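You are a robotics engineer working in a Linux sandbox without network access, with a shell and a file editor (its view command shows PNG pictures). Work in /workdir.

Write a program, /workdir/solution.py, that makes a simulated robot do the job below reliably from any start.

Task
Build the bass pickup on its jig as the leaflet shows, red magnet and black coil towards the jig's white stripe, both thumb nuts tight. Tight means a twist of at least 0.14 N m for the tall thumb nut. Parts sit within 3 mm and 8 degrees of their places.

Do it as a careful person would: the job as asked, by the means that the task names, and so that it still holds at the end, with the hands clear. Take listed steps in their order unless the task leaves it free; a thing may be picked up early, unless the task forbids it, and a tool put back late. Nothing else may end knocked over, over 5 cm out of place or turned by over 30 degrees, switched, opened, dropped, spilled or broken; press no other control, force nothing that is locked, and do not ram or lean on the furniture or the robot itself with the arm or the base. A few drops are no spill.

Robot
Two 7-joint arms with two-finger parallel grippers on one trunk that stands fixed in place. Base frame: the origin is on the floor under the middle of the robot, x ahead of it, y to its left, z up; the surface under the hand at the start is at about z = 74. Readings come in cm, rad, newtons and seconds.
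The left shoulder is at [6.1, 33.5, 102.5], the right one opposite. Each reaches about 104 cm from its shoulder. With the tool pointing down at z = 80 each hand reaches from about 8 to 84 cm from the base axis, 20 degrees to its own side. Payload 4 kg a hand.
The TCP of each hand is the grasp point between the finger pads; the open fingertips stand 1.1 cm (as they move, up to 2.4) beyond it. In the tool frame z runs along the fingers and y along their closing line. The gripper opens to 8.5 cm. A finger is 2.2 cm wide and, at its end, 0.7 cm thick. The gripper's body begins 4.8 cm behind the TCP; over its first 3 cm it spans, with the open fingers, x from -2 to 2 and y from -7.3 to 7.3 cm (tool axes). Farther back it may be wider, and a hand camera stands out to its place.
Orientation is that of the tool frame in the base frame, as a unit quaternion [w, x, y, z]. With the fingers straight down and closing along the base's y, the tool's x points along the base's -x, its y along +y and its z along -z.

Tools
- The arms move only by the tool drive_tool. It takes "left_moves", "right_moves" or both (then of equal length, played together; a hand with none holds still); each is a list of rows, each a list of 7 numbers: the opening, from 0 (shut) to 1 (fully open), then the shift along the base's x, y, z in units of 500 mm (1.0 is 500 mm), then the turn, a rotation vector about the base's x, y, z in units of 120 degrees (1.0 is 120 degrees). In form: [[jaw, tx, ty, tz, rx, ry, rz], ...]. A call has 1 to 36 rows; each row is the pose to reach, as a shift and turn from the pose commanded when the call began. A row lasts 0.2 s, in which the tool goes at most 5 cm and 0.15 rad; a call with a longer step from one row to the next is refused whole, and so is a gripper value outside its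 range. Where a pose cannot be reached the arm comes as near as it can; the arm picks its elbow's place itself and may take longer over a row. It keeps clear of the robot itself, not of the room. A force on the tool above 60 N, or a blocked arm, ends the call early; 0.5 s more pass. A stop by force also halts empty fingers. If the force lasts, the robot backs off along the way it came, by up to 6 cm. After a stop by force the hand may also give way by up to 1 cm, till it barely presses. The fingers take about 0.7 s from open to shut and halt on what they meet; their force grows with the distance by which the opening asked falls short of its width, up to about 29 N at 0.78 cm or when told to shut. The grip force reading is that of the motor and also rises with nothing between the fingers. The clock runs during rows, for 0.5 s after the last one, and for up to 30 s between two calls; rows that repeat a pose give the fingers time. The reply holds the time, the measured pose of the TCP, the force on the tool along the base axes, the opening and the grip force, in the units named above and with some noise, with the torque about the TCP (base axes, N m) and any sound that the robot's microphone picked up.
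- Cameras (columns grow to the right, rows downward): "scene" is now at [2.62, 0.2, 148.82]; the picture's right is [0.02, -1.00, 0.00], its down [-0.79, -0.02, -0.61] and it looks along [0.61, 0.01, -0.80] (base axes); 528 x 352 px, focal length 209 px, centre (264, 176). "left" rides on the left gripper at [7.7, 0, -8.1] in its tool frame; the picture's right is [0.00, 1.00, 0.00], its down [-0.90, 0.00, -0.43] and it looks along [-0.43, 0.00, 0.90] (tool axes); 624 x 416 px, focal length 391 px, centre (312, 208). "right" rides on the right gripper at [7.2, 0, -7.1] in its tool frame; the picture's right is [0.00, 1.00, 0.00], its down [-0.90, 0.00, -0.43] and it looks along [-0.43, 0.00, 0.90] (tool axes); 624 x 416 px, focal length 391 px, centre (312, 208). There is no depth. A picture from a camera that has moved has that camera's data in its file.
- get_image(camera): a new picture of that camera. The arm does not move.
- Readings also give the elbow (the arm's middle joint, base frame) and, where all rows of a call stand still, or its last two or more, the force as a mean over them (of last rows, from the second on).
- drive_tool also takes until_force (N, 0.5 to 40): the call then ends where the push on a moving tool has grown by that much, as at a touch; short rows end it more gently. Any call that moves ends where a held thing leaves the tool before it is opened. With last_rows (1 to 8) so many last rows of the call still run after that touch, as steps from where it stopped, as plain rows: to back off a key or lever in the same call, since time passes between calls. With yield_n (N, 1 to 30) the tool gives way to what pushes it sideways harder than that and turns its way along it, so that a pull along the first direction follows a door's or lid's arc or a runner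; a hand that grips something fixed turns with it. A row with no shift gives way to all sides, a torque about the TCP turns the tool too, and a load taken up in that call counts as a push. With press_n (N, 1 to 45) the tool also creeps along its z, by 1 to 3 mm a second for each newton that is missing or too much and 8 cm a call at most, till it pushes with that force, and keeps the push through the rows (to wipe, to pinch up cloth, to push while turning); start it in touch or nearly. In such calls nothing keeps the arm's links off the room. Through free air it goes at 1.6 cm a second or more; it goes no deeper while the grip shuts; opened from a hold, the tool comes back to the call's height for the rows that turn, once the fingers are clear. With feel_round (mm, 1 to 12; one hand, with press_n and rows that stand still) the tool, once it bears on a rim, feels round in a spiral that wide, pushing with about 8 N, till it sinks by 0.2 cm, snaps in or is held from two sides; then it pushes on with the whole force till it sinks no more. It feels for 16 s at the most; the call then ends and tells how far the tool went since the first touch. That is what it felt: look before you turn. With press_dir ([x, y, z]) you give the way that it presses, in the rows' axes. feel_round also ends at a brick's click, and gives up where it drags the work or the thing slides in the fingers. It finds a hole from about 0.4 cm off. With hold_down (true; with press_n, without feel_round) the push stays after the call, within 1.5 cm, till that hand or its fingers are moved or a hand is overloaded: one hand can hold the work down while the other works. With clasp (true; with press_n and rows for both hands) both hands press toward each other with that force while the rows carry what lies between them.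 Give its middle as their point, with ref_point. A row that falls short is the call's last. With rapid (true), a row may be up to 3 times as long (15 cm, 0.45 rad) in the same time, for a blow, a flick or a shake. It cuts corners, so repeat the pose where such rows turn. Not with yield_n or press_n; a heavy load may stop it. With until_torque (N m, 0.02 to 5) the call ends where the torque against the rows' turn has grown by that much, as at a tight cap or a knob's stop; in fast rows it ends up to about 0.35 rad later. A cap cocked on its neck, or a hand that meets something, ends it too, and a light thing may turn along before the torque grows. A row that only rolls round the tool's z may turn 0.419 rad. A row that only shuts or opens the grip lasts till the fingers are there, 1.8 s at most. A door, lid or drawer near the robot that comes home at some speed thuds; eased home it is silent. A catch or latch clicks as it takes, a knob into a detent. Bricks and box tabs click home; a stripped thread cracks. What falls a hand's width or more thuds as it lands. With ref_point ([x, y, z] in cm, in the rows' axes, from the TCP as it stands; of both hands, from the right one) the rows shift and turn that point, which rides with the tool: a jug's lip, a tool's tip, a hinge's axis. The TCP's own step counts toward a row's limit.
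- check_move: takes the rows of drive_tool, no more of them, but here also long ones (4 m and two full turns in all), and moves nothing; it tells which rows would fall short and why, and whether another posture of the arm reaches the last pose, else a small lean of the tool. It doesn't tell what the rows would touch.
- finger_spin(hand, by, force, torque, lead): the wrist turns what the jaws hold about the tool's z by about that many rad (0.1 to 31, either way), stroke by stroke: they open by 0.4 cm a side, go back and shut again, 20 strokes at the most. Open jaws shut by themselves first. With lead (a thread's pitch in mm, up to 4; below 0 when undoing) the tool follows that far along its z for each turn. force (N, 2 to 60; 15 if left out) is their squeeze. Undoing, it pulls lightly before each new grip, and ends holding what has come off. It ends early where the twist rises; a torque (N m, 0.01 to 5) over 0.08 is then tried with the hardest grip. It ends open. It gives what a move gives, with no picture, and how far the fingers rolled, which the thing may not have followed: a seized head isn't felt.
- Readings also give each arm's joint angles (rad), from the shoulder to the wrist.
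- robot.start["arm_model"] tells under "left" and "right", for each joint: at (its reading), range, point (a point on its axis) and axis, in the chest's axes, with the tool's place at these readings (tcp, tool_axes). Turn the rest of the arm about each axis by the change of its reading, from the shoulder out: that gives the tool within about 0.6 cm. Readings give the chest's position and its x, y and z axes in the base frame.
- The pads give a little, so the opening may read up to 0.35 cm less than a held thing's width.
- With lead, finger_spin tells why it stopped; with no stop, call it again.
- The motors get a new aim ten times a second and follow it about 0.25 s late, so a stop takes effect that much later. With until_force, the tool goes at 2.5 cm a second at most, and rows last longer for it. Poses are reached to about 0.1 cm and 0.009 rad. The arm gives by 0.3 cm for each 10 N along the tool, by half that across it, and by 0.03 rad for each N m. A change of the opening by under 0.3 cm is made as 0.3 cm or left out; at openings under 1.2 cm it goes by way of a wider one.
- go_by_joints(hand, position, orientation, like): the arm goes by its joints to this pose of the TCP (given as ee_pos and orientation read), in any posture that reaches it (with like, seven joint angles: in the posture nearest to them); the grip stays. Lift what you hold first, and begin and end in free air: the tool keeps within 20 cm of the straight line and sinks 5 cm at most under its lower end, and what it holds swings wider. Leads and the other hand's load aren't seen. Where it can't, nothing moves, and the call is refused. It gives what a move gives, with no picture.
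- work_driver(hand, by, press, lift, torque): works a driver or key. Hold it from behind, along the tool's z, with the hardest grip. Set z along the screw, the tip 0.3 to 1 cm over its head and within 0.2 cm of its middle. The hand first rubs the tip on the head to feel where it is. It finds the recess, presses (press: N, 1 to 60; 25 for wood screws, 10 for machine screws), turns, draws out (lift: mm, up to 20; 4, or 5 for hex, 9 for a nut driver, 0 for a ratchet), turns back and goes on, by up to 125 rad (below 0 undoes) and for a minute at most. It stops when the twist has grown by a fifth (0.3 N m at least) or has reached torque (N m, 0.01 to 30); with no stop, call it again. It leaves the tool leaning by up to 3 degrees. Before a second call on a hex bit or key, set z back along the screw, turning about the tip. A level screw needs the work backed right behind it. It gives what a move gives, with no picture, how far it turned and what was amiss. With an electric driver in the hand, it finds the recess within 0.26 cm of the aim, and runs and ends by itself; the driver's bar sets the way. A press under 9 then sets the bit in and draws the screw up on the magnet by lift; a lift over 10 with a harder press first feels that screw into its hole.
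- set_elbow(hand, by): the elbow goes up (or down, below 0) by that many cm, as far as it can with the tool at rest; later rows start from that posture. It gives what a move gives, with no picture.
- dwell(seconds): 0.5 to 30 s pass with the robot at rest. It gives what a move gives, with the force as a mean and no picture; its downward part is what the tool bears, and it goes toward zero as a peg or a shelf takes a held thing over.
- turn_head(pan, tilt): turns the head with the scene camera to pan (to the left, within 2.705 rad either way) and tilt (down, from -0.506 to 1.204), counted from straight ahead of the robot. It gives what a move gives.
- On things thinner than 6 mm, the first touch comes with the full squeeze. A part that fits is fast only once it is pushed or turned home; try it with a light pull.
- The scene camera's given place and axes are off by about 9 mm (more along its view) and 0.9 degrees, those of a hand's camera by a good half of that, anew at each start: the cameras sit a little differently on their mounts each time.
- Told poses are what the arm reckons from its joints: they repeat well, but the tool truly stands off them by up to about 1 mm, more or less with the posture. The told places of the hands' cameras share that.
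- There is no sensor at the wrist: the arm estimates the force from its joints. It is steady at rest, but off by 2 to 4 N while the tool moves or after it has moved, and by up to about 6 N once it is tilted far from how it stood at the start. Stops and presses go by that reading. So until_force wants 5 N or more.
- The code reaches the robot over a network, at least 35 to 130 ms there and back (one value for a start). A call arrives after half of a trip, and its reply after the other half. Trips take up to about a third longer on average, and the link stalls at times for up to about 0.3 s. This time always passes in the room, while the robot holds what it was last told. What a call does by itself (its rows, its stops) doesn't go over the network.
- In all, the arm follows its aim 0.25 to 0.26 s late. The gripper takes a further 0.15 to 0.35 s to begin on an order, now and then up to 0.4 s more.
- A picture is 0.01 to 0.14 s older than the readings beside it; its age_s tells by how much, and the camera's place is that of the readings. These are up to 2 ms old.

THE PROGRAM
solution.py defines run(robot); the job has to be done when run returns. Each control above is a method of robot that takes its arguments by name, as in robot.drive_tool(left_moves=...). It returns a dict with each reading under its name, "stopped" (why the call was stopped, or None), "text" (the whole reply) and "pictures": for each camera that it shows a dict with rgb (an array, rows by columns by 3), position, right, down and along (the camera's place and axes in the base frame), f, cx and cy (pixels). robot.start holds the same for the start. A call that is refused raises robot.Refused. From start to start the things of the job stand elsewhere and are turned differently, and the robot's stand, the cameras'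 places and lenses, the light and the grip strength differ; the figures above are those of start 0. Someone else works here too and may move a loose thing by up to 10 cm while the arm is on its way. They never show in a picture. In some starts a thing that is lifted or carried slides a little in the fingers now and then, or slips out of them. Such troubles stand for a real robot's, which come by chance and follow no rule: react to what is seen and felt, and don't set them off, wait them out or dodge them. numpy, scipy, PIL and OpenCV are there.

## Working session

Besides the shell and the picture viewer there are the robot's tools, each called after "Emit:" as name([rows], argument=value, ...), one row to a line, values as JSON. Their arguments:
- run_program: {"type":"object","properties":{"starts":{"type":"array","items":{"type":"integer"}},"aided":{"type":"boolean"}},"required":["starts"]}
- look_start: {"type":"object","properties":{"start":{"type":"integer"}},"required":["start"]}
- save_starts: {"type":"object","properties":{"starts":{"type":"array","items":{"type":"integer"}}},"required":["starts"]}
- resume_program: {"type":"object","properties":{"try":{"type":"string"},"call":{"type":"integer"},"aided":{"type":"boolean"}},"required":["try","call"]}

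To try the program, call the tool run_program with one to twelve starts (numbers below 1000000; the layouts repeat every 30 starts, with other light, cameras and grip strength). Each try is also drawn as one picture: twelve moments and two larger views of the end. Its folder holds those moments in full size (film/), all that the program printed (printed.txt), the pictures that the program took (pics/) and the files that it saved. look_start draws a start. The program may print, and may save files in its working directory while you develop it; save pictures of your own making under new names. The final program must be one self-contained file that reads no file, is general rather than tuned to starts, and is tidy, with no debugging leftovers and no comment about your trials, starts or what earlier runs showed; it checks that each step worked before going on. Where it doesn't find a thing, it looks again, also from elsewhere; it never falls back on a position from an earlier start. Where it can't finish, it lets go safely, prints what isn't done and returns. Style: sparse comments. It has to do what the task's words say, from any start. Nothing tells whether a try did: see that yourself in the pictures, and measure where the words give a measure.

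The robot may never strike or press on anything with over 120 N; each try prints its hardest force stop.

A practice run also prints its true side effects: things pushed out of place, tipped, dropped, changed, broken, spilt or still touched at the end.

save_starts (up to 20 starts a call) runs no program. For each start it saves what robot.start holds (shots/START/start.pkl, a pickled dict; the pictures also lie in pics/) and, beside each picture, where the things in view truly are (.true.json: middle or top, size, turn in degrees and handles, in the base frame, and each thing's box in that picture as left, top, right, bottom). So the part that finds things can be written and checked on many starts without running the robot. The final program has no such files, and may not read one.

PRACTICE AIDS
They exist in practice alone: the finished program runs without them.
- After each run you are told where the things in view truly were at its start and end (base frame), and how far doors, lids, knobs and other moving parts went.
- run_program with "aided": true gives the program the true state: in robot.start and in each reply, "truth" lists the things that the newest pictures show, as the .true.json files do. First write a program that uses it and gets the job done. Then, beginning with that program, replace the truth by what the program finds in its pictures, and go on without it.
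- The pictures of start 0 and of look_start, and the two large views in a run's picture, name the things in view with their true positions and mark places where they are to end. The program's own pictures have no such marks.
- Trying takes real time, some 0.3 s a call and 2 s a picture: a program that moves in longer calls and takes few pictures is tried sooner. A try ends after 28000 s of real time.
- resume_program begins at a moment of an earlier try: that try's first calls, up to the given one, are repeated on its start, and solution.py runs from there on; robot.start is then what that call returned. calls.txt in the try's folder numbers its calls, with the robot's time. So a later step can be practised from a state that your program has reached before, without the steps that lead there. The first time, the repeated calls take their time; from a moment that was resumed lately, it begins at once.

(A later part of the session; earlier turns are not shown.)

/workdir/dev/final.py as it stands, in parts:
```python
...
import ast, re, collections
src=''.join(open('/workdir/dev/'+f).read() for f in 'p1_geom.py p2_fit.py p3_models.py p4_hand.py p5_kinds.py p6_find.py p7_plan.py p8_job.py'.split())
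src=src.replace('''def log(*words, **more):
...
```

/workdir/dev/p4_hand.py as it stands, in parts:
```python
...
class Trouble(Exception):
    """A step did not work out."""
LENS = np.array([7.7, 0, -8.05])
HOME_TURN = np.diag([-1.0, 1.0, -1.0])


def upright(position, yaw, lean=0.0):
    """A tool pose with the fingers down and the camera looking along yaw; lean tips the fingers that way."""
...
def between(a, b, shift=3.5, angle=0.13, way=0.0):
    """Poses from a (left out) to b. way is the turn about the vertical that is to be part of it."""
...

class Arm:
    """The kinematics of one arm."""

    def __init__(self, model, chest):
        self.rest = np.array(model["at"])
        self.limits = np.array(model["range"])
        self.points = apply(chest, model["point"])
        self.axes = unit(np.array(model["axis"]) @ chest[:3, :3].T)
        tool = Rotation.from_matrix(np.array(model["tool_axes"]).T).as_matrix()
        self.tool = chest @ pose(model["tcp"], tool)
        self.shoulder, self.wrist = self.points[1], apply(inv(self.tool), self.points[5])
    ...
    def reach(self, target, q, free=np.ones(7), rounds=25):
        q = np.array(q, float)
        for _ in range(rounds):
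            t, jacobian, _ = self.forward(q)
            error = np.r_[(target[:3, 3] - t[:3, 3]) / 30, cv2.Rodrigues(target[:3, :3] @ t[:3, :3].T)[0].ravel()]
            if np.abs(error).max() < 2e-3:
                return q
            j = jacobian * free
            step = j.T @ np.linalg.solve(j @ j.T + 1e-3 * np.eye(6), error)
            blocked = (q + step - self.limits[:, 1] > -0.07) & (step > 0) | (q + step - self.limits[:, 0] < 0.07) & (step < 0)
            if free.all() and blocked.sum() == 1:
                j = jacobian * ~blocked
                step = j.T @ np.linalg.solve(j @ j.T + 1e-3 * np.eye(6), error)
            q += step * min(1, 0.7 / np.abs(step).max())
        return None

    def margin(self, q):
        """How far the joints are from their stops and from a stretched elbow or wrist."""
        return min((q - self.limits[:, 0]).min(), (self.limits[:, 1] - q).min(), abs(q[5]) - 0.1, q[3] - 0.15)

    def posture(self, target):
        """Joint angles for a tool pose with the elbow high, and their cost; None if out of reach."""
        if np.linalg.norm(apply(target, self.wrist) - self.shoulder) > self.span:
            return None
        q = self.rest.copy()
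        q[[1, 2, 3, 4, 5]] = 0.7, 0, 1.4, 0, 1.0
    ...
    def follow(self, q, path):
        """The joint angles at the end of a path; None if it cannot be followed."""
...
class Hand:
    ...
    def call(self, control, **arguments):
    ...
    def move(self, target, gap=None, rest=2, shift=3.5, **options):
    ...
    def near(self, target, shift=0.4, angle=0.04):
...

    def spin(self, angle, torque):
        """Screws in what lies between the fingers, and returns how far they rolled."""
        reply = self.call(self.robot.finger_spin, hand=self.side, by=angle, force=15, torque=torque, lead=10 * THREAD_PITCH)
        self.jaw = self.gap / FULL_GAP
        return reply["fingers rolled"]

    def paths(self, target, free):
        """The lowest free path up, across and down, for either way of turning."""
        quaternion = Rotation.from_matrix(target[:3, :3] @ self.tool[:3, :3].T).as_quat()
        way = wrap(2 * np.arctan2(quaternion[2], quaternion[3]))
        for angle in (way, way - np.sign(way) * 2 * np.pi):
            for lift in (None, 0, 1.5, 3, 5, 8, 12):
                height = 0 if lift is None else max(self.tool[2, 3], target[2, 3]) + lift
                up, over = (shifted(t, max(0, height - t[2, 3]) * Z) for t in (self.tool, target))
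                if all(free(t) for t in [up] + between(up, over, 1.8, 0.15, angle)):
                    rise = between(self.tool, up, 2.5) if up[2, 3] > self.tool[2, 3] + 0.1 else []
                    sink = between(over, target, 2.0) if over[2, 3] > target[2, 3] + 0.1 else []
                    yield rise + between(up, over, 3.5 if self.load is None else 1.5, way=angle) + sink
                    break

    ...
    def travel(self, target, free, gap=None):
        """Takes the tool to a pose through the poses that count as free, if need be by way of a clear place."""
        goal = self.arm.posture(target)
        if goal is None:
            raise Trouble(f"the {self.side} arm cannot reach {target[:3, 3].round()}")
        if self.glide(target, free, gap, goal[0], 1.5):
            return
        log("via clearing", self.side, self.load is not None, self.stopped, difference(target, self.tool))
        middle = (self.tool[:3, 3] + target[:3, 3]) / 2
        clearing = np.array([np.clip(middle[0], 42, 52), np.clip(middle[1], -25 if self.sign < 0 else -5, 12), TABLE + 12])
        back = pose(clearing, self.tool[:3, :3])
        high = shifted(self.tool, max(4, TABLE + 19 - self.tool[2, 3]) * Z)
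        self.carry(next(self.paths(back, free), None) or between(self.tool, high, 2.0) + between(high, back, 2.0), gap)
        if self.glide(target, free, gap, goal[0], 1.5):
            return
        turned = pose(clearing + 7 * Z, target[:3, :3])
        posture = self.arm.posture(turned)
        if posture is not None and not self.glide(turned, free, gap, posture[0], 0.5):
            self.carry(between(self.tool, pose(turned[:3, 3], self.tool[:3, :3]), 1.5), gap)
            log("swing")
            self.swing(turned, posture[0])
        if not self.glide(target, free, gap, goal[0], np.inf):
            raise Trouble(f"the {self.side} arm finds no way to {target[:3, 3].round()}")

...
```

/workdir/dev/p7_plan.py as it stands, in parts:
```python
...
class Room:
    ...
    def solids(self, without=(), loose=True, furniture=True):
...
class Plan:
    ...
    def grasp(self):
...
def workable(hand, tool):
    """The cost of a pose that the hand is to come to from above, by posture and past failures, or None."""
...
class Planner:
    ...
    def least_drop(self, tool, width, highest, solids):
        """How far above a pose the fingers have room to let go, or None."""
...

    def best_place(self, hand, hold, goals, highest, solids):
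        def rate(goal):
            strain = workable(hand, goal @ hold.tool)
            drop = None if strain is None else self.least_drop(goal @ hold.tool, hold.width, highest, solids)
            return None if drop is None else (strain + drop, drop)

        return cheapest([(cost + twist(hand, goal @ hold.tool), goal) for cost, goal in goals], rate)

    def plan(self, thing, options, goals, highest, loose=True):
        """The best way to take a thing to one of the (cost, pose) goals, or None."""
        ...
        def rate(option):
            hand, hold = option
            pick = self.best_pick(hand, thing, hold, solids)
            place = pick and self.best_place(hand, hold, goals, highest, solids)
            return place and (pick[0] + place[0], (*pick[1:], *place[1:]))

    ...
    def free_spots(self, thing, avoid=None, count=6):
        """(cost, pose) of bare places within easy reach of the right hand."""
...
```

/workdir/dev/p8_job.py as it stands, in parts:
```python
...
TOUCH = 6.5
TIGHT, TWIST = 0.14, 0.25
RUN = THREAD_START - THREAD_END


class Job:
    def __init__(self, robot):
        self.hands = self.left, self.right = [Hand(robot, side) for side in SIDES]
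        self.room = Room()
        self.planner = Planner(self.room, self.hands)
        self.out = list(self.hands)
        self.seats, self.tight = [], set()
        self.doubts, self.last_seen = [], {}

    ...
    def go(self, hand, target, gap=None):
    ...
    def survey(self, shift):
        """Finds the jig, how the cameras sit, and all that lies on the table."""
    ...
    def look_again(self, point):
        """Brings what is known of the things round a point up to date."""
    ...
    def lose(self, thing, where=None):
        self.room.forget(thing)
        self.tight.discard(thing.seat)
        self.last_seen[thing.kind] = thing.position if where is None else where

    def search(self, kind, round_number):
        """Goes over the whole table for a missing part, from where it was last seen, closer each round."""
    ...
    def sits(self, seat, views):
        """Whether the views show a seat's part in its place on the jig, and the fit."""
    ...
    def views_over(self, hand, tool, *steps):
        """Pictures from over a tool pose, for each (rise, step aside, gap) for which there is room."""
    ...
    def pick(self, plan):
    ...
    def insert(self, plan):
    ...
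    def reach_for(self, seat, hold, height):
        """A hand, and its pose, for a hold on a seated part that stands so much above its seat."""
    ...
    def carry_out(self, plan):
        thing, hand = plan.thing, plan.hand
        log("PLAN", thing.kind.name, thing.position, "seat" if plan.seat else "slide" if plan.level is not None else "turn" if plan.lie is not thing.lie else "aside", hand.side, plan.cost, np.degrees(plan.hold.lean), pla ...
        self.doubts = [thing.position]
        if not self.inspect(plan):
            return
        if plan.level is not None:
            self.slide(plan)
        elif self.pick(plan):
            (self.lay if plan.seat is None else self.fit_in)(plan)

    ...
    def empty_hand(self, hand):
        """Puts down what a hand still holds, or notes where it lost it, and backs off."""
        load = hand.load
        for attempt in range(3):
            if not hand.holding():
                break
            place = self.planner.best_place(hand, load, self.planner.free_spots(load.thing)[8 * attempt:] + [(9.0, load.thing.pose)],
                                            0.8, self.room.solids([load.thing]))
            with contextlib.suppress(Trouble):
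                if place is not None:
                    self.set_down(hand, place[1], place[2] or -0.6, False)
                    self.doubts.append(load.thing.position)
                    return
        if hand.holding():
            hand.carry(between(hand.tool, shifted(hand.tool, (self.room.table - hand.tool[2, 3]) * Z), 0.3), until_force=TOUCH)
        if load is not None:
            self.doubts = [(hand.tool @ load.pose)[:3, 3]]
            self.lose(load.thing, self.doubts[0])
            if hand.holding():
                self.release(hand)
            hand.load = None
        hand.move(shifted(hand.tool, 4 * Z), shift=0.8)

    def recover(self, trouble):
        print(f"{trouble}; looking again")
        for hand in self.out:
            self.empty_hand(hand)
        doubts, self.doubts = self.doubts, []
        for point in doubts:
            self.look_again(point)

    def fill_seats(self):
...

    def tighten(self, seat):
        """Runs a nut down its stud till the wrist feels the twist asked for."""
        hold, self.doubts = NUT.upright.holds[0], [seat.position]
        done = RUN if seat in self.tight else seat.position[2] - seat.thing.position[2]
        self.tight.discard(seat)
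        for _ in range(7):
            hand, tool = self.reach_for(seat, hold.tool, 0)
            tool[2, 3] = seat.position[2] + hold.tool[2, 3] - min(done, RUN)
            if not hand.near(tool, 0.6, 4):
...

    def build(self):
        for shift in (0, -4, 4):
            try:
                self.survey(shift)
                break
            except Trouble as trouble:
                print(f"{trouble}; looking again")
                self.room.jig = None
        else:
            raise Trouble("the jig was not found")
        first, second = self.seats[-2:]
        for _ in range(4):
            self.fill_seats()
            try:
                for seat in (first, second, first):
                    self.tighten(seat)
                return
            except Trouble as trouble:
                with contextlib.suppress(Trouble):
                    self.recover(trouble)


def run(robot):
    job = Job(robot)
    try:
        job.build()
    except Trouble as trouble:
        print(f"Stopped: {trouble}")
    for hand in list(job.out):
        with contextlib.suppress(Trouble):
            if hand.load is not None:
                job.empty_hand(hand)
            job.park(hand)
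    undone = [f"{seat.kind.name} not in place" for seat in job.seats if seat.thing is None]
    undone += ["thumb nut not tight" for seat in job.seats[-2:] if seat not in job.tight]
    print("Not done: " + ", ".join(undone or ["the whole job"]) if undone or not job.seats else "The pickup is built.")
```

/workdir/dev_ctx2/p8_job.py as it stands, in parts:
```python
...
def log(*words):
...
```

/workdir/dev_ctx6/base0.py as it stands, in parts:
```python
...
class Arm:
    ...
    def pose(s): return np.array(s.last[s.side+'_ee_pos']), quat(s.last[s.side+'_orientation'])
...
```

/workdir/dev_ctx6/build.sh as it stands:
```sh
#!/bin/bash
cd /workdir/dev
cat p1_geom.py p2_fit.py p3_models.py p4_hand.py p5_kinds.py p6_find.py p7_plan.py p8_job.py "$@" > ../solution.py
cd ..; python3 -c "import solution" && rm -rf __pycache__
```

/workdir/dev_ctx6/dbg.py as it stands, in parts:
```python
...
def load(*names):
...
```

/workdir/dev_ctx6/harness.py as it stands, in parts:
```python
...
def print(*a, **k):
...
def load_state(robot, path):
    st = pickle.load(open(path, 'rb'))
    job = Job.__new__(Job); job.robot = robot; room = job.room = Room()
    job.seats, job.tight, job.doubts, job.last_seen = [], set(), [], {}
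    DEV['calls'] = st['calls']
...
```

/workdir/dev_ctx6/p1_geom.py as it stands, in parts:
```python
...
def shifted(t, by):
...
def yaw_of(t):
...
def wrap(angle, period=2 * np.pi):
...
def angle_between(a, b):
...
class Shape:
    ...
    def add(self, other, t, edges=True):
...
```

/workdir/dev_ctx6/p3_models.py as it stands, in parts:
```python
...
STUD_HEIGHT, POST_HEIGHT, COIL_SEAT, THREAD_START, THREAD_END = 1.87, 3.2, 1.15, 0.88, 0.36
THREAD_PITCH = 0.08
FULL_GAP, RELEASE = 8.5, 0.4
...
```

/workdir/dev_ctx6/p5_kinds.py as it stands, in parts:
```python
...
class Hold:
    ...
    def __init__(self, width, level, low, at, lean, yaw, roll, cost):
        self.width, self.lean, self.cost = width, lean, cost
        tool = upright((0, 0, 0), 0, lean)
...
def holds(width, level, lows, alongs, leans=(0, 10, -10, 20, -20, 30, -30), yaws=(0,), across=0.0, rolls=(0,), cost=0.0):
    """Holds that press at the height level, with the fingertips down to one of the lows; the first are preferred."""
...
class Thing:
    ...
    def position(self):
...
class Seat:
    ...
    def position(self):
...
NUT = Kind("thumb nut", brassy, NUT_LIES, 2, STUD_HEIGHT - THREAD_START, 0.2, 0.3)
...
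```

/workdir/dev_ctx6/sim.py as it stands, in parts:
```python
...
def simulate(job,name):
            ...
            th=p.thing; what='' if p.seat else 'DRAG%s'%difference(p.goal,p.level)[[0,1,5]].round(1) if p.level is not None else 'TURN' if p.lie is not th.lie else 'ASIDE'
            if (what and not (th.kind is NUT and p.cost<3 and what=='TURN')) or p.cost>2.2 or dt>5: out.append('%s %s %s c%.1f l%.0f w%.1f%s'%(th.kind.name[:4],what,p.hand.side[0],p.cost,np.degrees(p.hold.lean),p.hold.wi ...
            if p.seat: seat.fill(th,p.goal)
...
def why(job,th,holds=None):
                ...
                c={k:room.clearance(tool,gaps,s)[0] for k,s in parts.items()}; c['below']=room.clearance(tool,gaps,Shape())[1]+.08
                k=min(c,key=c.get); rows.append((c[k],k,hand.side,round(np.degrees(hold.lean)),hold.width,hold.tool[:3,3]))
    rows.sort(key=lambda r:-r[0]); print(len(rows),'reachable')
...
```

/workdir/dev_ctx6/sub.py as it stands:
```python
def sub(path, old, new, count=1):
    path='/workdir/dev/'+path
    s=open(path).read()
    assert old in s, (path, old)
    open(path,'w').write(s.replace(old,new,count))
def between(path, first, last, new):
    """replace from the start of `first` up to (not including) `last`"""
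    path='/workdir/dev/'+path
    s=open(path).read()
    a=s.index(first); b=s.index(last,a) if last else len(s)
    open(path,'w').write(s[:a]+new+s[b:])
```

```bash
cd /workdir; python3 - <<'E'
import sys; sys.path.insert(0,'/workdir/dev')
from sub import *
sub('p4_hand.py','''class Arm:
    """The kinematics of one arm."""
''','''def ways_round(a, b):
    """The short and the long turn about the vertical that lead from one pose to another."""
    quaternion = Rotation.from_matrix(b[:3, :3] @ a[:3, :3].T).as_quat()
    way = wrap(2 * np.arctan2(quaternion[2], quaternion[3]))
    return way, way - np.sign(way) * 2 * np.pi


class Arm:
    """The kinematics of one arm."""
''')
sub('p4_hand.py','''        quaternion = Rotation.from_matrix(target[:3, :3] @ self.tool[:3, :3].T).as_quat()
        way = wrap(2 * np.arctan2(quaternion[2], quaternion[3]))
        for angle in (way, way - np.sign(way) * 2 * np.pi):
''','''        for angle in ways_round(self.tool, target):
''')
sub('p4_hand.py','''                return None
        return q


class Hand:''','''                return None
        return q

    def connects(self, a, b):
        """Whether the arm gets from one pose to another without a change of posture."""
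        first, last = self.posture(a), self.posture(b)
        ends = (self.follow(first[0], between(a, b, 4, 0.25, way)) for way in ways_round(a, b) if first and last)
        return any(q is not None and np.abs(q - last[0]).max() < LEEWAY for q in ends)


class Hand:''')
sub('p4_hand.py','''HOME_TURN = np.diag([-1.0, 1.0, -1.0])
''','''HOME_TURN = np.diag([-1.0, 1.0, -1.0])
LEEWAY = 1.5
''')
import re
s=open('/workdir/dev/p4_hand.py').read().replace('goal[0], 1.5)','goal[0], LEEWAY)'); open('/workdir/dev/p4_hand.py','w').write(s)
sub('p4_hand.py','''    def spin(self, angle, torque):
        """Screws in what lies between the fingers, and returns how far they rolled."""
        reply = self.call(self.robot.finger_spin, hand=self.side, by=angle, force=15, torque=torque, lead=10 * THREAD_PITCH)
''','''    def spin(self, angle, squeeze, torque):
        """Screws in what lies between the fingers, and returns how far they rolled."""
        reply = self.call(self.robot.finger_spin, hand=self.side, by=angle, force=squeeze, torque=torque, lead=10 * THREAD_PITCH)
''')
sub('p7_plan.py','''    def best_place(self, hand, hold, goals, highest, solids):
        def rate(goal):
            strain = workable(hand, goal @ hold.tool)
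            drop = None if strain is None else self.least_drop(goal @ hold.tool, hold.width, highest, solids)
            return None if drop is None else (strain + drop, drop)
''','''    def best_place(self, hand, hold, start, goals, highest, solids):
        def rate(goal):
            tool = goal @ hold.tool
            strain = workable(hand, tool)
            drop = None if strain is None else self.least_drop(tool, hold.width, highest, solids)
            if drop is None:
                return None
            return strain + drop + 1.5 * (not hand.arm.connects(shifted(start, 5 * Z), shifted(tool, 5 * Z))), drop
''')
sub('p7_plan.py','''self.best_place(hand, hold, goals, highest, solids)''','''self.best_place(hand, hold, thing.pose @ pick[1] @ hold.tool, goals, highest, solids)''')
sub('p8_job.py','''            place = self.planner.best_place(hand, load, self.planner.free_spots(load.thing)[8 * attempt:] + [(9.0, load.thing.pose)],
                                            0.8, self.room.solids([load.thing]))
''','''            goals = self.planner.free_spots(load.thing)[8 * attempt:] + [(9.0, load.thing.pose)]
            place = self.planner.best_place(hand, load, hand.tool, goals, 0.8, self.room.solids([load.thing]))
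''')
between('p8_job.py','''    def tighten(self, seat):''','''    def build(self):''','''    def grasp_nut(self, seat, depth):
        """Brings the open fingers round a nut that has gone so far down its stud, and returns the hand."""
        hold = NUT.upright.holds[0]
        hand, tool = self.reach_for(seat, hold.tool, 0)
        tool[2, 3] = seat.position[2] + hold.tool[2, 3] - min(depth, RUN)
        if hand.near(tool, 0.6, np.inf) and hand.gap > hold.width + 0.5:
            tool = upright(tool[:3, 3], yaw_of(hand.tool) + np.pi)
        else:
            self.go(hand, shifted(tool, 2.5 * Z), hold.width + 1.6)
        for _ in range(2):
            hand.move(tool, shift=0.3, until_force=TOUCH)
        return hand

    def tighten(self, seat):
        """Runs a nut down its stud with a light grip, then turns it with the hardest till the wrist feels it tight."""
        self.doubts = [seat.position]
        depth = seat.position[2] - seat.thing.position[2]
        self.tight.discard(seat)
        twists, firm = list(TWISTS), False
        while twists and not firm:
            hand, left = self.grasp_nut(seat, depth), max(RUN - depth, 0) / THREAD_PITCH * 2 * np.pi
            running = left > 18
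            rolled = hand.spin(16, 15, twists[0]) if running else hand.spin(left + 3, 60, twists[0])
            depth += THREAD_PITCH * rolled / (2 * np.pi)
            log("spun", twists[0], hand.stopped, depth, hand.tool[2, 3] - seat.position[2], hand.gap)
            slipping = re.search(r"at about ([\\d.]+) N m", hand.stopped or "")
            firm = not running and ("torque asked" in (hand.stopped or "") or slipping and float(slipping[1]) >= twists[-1])
            if not running or hand.stopped:
                twists.pop(0)
        hand.move(shifted(hand.tool, 4 * Z), shift=0.5)
        seat.thing.pose[2, 3] = seat.position[2] - min(depth, RUN)
        home, result = self.sits(seat, self.views_over(hand, hand.tool, (0, 0, FULL_GAP), (3, 6, FULL_GAP)))
        seen = seat.position[2] - result.pose[2, 3]
        log("tightened", firm, home, seen, truth=seat)
        if seen < 0.1:
            self.lose(seat.thing)
            self.room.things.append(Thing(NUT, NUT.upright, result.pose))
        if not (firm and home and seen > 0.2):
            raise Trouble("a thumb nut does not come tight")
        seat.thing.pose[2, 3] = seat.position[2] - RUN
        self.tight.add(seat)

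''')
sub('p8_job.py','''TIGHT, TWIST = 0.14, 0.25
''','''# The twists asked of a nut in turn, in N m: less each time that the fingers slip, but always over the 0.14 needed.
TWISTS = (0.25, 0.25, 0.22, 0.19, 0.17, 0.16)
''')
sub('p8_job.py','''        first, second = self.seats[-2:]
''','')
sub('p8_job.py','''for seat in (first, second, first):''','''for seat in 2 * self.seats[-2:]:''')
E
grep -n "def between" -A12 dev/sub.py; grep -n "def build" -B3 -A24 dev/p8_job.py
```

```text
6:def between(path, first, last, new):
7-    """replace from the start of `first` up to (not including) `last`"""
8-    path='/workdir/dev/'+path
9-    s=open(path).read()
10-    a=s.index(first); b=s.index(last,a) if last else len(s)
11-    open(path,'w').write(s[:a]+new+s[b:])
543-        seat.thing.pose[2, 3] = seat.position[2] - RUN
544-        self.tight.add(seat)
545-
546:    def build(self):
547-        for shift in (0, -4, 4):
548-            try:
549-                self.survey(shift)
550-                break
551-            except Trouble as trouble:
552-                print(f"{trouble}; looking again")
553-                self.room.jig = None
554-        else:
555-            raise Trouble("the jig was not found")
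556-        for _ in range(4):
557-            self.fill_seats()
558-            try:
559-                for seat in 2 * self.seats[-2:]:
560-                    self.tighten(seat)
561-                return
562-            except Trouble as trouble:
563-                with contextlib.suppress(Trouble):
564-                    self.recover(trouble)
565-
566-
567-def run(robot):
568-    job = Job(robot)
569-    try:
570-        job.build()
```

```bash
cd /workdir; python3 - <<'E'
import sys; sys.path.insert(0,'/workdir/dev')
from sub import *
between('p8_job.py','''    def tighten(self, seat):''','''def run(robot):''','''    def tighten(self, seat):
        """Runs a nut down its stud with a light grip, then turns it with the hardest till the wrist feels it tight."""
        self.doubts = [seat.position]
        depth, twists, running, firm = seat.position[2] - seat.thing.position[2], list(TWISTS), True, False
        while twists and not firm:
            hand, to_go = self.grasp_nut(seat, depth), max(RUN - depth, 0) / LEAD
            running = running and to_go > 18
            depth += LEAD * (hand.spin(16, 15, twists[0]) if running else hand.spin(min(to_go + 3, 20), 60, twists.pop(0)))
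            log("spun", running, len(twists), hand.stopped, depth, hand.tool[2, 3] - seat.position[2], hand.gap)
            firm = not running and "torque asked" in (hand.stopped or "")
            running = running and not hand.stopped
        hand.move(shifted(hand.tool, 4 * Z), shift=0.5)
        seat.thing.pose[2, 3] = seat.position[2] - min(depth, RUN)
        home, result = self.sits(seat, self.views_over(hand, hand.tool, (0, 0, FULL_GAP), (3, 6, FULL_GAP)))
        depth = np.clip(seat.position[2] - result.pose[2, 3], 0, RUN)
        log("tightened", firm, home, depth, truth=seat)
        tight = firm and home and depth > 0.2
        seat.thing.pose[2, 3] = seat.position[2] - (RUN if tight else depth)
        if not firm and depth < 0.1:
            self.lose(seat.thing)
            self.room.things.append(Thing(NUT, NUT.upright, result.pose))
        if not tight:
            raise Trouble("a thumb nut does not come tight")
        self.tight[seat] += 1

    def build(self):
        for shift in (0, -4, 4):
            try:
                self.survey(shift)
                break
            except Trouble as trouble:
                print(f"{trouble}; looking again")
                self.room.jig = None
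        else:
            raise Trouble("the jig was not found")
        nuts = self.seats[-2:]
        for seat in 5 * nuts:
            self.fill_seats()
            # Each nut is tried a second time, since the cover settles under the other one.
            if self.tight[seat] < 2:
                try:
                    self.tighten(seat)
                except Trouble as trouble:
                    self.recover(trouble)


''')
sub('p8_job.py','''        nuts = self.seats[-2:]
        for seat in 5 * nuts:
''','''        for seat in 5 * self.seats[-2:]:
''')
sub('p8_job.py','''        for hand in self.out:
            self.empty_hand(hand)
        doubts, self.doubts = self.doubts, []
        for point in doubts:
            self.look_again(point)
''','''        with contextlib.suppress(Trouble):
            for hand in self.out:
                self.empty_hand(hand)
            doubts, self.doubts = self.doubts, []
            for point in doubts:
                self.look_again(point)
''')
sub('p8_job.py','''                with contextlib.suppress(Trouble):
                    self.recover(trouble)
''','''                self.recover(trouble)
''')
sub('p8_job.py','self.seats, self.tight = [], set()','self.seats, self.tight = [], collections.Counter()')
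sub('p8_job.py','self.tight.discard(thing.seat)','self.tight[thing.seat] = 0')
sub('p8_job.py','if seat not in job.tight]','if not job.tight[seat]]')
sub('p8_job.py','''RUN = THREAD_START - THREAD_END
''','''RUN, LEAD = THREAD_START - THREAD_END, THREAD_PITCH / (2 * np.pi)
''')
sub('p8_job.py','''        thing, hand = plan.thing, plan.hand
        log("PLAN", thing.kind.name, thing.position, "seat" if plan.seat else "slide" if plan.level is not None else "turn" if plan.lie is not thing.lie else "aside", hand.side, plan.cost, np.degrees(plan.hold.lean), plan.hold.width, plan.opening, plan.drop, state=self)
        self.doubts = [thing.position]
''','''        log("PLAN", plan.thing.kind.name, plan.thing.position, "seat" if plan.seat else "slide" if plan.level is not None else "turn" if plan.lie is not plan.thing.lie else "aside", plan.hand.side, plan.cost, np.degrees(angle_between(plan.grasp[:3, 2], -Z)), plan.hold.width, plan.opening, plan.drop, state=self)
        self.doubts = [plan.thing.position]
''')
sub('p5_kinds.py','self.width, self.lean, self.cost = width, lean, cost','self.width, self.cost = width, cost')
sub('p1_geom.py','import re\n','')
sub('harness.py','job.seats, job.tight, job.doubts, job.last_seen = [], set(), [], {}','job.seats, job.tight, job.doubts, job.last_seen = [], collections.Counter(), [], {}')
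sub('drops.py','self.tight.add(seat)','self.tight.update([seat])')
s=open('/workdir/dev/sim.py').read().replace('np.degrees(p.hold.lean)','np.degrees(angle_between(p.hold.tool[:3,2],-Z))').replace('np.degrees(hold.lean)','np.degrees(angle_between(hold.tool[:3,2],-Z))'); open('/workdir/dev/sim.py','w').write(s)
E
python3 dev/final.py; dev/build.sh harness.py
(OMP_NUM_THREADS=1 timeout 560 python3 dev/sim.py $(seq 0 14) > /tmp/s1.txt 2>&1 &  OMP_NUM_THREADS=1 timeout 560 python3 dev/sim.py $(seq 15 29) > /tmp/s2.txt 2>&1; wait); cat /tmp/s1.txt /tmp/s2.txt
```

```text
unused in wooden {'light'}
unused in brassy {'light'}
unused in coppery {'yellow'}
once: [] []
attrs never read: []
lines 2233 long [(891, 139), (971, 138), (990, 142), (1239, 134), (1243, 142), (1254, 142), (1268, 132), (1298, 131), (1316, 136), (1331, 134), (1367, 132), (1541, 131), (1557, 135), (1580, 137), (1596, 135), (1601, 144), (1737, 138), (1823, 134), (1837, 138), (1938, 134), (1957, 139), (1991, 140), (2053, 140), (2063, 131)]
0 T27 blac DRAG[ 0.3 -6.   0. ] r c1.3 l0 w3.0 t12; crea  r c2.1 l20 w2.1 t5; thum ASIDE r c3.9 l22 w4.6; thum ASIDE r c1.0 l0 w2.0
1 T15 red  ASIDE l c2.5 l0 w1.0; red  TURN r c1.0 l10 w7.4; crea  r c1.2 l0 w2.1 t5
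2 T19 crea  r c2.3 l10 w2.1 t11
3 T12 thum ASIDE r c1.3 l0 w2.0
4 T14 crea  l c2.8 l20 w2.1 t10
5 T14 crea  r c1.2 l0 w2.1 t7
6 T16 pole ASIDE r c0.8 l0 w0.9; pole TURN r c0.4 l48 w0.9; thum ASIDE r c3.2 l30 w2.0
7 T20 crea  r c1.9 l0 w2.1 t12; thum ASIDE r c2.8 l13 w4.6
8 T17 crea  r c1.4 l0 w2.1 t9; pole TURN r c0.9 l48 w0.9; thum ASIDE r c3.0 l0 w0.9; thum ASIDE r c3.0 l15 w2.0
9 T8 thum ASIDE r c1.2 l0 w2.0
10 T16 blue ASIDE r c4.5 l20 w7.4; crea  r c2.6 l30 w2.1 t9
11 T12 thum ASIDE r c2.3 l20 w2.0
12 T13 thum ASIDE r c1.0 l0 w2.0
13 T18 crea  r c1.3 l0 w2.1 t6; thum ASIDE r c2.0 l20 w2.0
14 T14 thum ASIDE r c2.6 l10 w2.0; thum ASIDE r c1.2 l0 w2.0
15 T16 thum ASIDE r c1.2 l0 w2.0; thum ASIDE r c0.9 l0 w2.0
16 T35 red  ASIDE l c3.9 l30 w1.0; red  TURN r c0.6 l10 w7.4; crea  r c2.3 l0 w2.1 t17; pole ASIDE r c3.5 l20 w0.9 t6; pole TURN r c0.5 l48 w0.9
17 T17 cove ASIDE l c4.4 l10 w5.2; thum ASIDE r c1.2 l0 w2.0
18 T21 crea  r c1.6 l10 w2.1 t7; thum ASIDE r c2.2 l9 w4.6
19 T11 thum TURN l c2.5 l38 w2.0
20 T17 crea DRAG[-1.1  5.9  0.6] r c2.6 l15 w3.0; thum ASIDE r c2.4 l10 w2.0 t5
21 T13 pole TURN r c1.1 l48 w0.9; thum ASIDE r c1.2 l0 w2.0
22 T11 
23 T11 pole TURN l c1.3 l48 w0.9
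24 T25 blue ASIDE r c4.0 l50 w1.1; blac DRAG[-0.2 -3.  -0.6] r c3.1 l15 w3.0; blac  r c3.0 l30 w2.1 t8; crea  r c1.7 l0 w2.1 t7; pole TURN r c1.0 l48 w0.9
25 T12 thum ASIDE r c1.6 l10 w2.0
26 T18 blac  r c2.2 l10 w2.1; crea  r c1.6 l10 w2.1 t7; thum ASIDE r c2.7 l15 w2.0
27 T9 
28 T30 crea  r c2.4 l0 w2.1 t21; pole TURN r c1.6 l48 w0.9; thum ASIDE r c2.4 l9 w4.6
29 T11 crea  r c1.6 l10 w2.1 t7
```

```bash
cd /workdir; python3 - <<'E'
import sys; sys.path.insert(0,'/workdir/dev')
from sub import *
between('p8_job.py','''        depth, twists, running, firm =''','''        hand.move(shifted(hand.tool, 4 * Z), shift=0.5)
        seat.thing.pose[2, 3] = seat.position[2] - min''','''        depth = seat.position[2] - seat.thing.position[2]
        for _ in range(int((RUN - depth) / (17 * LEAD))):
            depth += LEAD * self.grasp_nut(seat, depth).spin(16, 15, TWISTS[0])
            log("ran", depth, [hand.stopped for hand in self.out])
        for twist_asked in TWISTS:
            hand = self.grasp_nut(seat, depth)
            depth += LEAD * hand.spin(float(np.clip((RUN - depth) / LEAD + 3, 3, 20)), 60, twist_asked)
            log("spun", twist_asked, hand.stopped, depth, hand.tool[2, 3] - seat.position[2], hand.gap)
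            if firm := "torque asked" in (hand.stopped or ""):
                break
''')
E
dev/build.sh harness.py; grep -n "def tighten" -A30 dev/p8_job.py; python3 -c "print(int(.52/(17*.08/6.283)))"
```

```text
516:    def tighten(self, seat):
517-        """Runs a nut down its stud with a light grip, then turns it with the hardest till the wrist feels it tight."""
518-        self.doubts = [seat.position]
519-        depth = seat.position[2] - seat.thing.position[2]
520-        for _ in range(int((RUN - depth) / (17 * LEAD))):
521-            depth += LEAD * self.grasp_nut(seat, depth).spin(16, 15, TWISTS[0])
522-            log("ran", depth, [hand.stopped for hand in self.out])
523-        for twist_asked in TWISTS:
524-            hand = self.grasp_nut(seat, depth)
525-            depth += LEAD * hand.spin(float(np.clip((RUN - depth) / LEAD + 3, 3, 20)), 60, twist_asked)
526-            log("spun", twist_asked, hand.stopped, depth, hand.tool[2, 3] - seat.position[2], hand.gap)
527-            if firm := "torque asked" in (hand.stopped or ""):
528-                break
529-        hand.move(shifted(hand.tool, 4 * Z), shift=0.5)
530-        seat.thing.pose[2, 3] = seat.position[2] - min(depth, RUN)
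531-        home, result = self.sits(seat, self.views_over(hand, hand.tool, (0, 0, FULL_GAP), (3, 6, FULL_GAP)))
532-        depth = np.clip(seat.position[2] - result.pose[2, 3], 0, RUN)
533-        log("tightened", firm, home, depth, truth=seat)
534-        tight = firm and home and depth > 0.2
535-        seat.thing.pose[2, 3] = seat.position[2] - (RUN if tight else depth)
536-        if not firm and depth < 0.1:
537-            self.lose(seat.thing)
538-            self.room.things.append(Thing(NUT, NUT.upright, result.pose))
539-        if not tight:
540-            raise Trouble("a thumb nut does not come tight")
541-        self.tight[seat] += 1
542-
543-    def build(self):
544-        for shift in (0, -4, 4):
545-            try:
546-                self.survey(shift)
2
```

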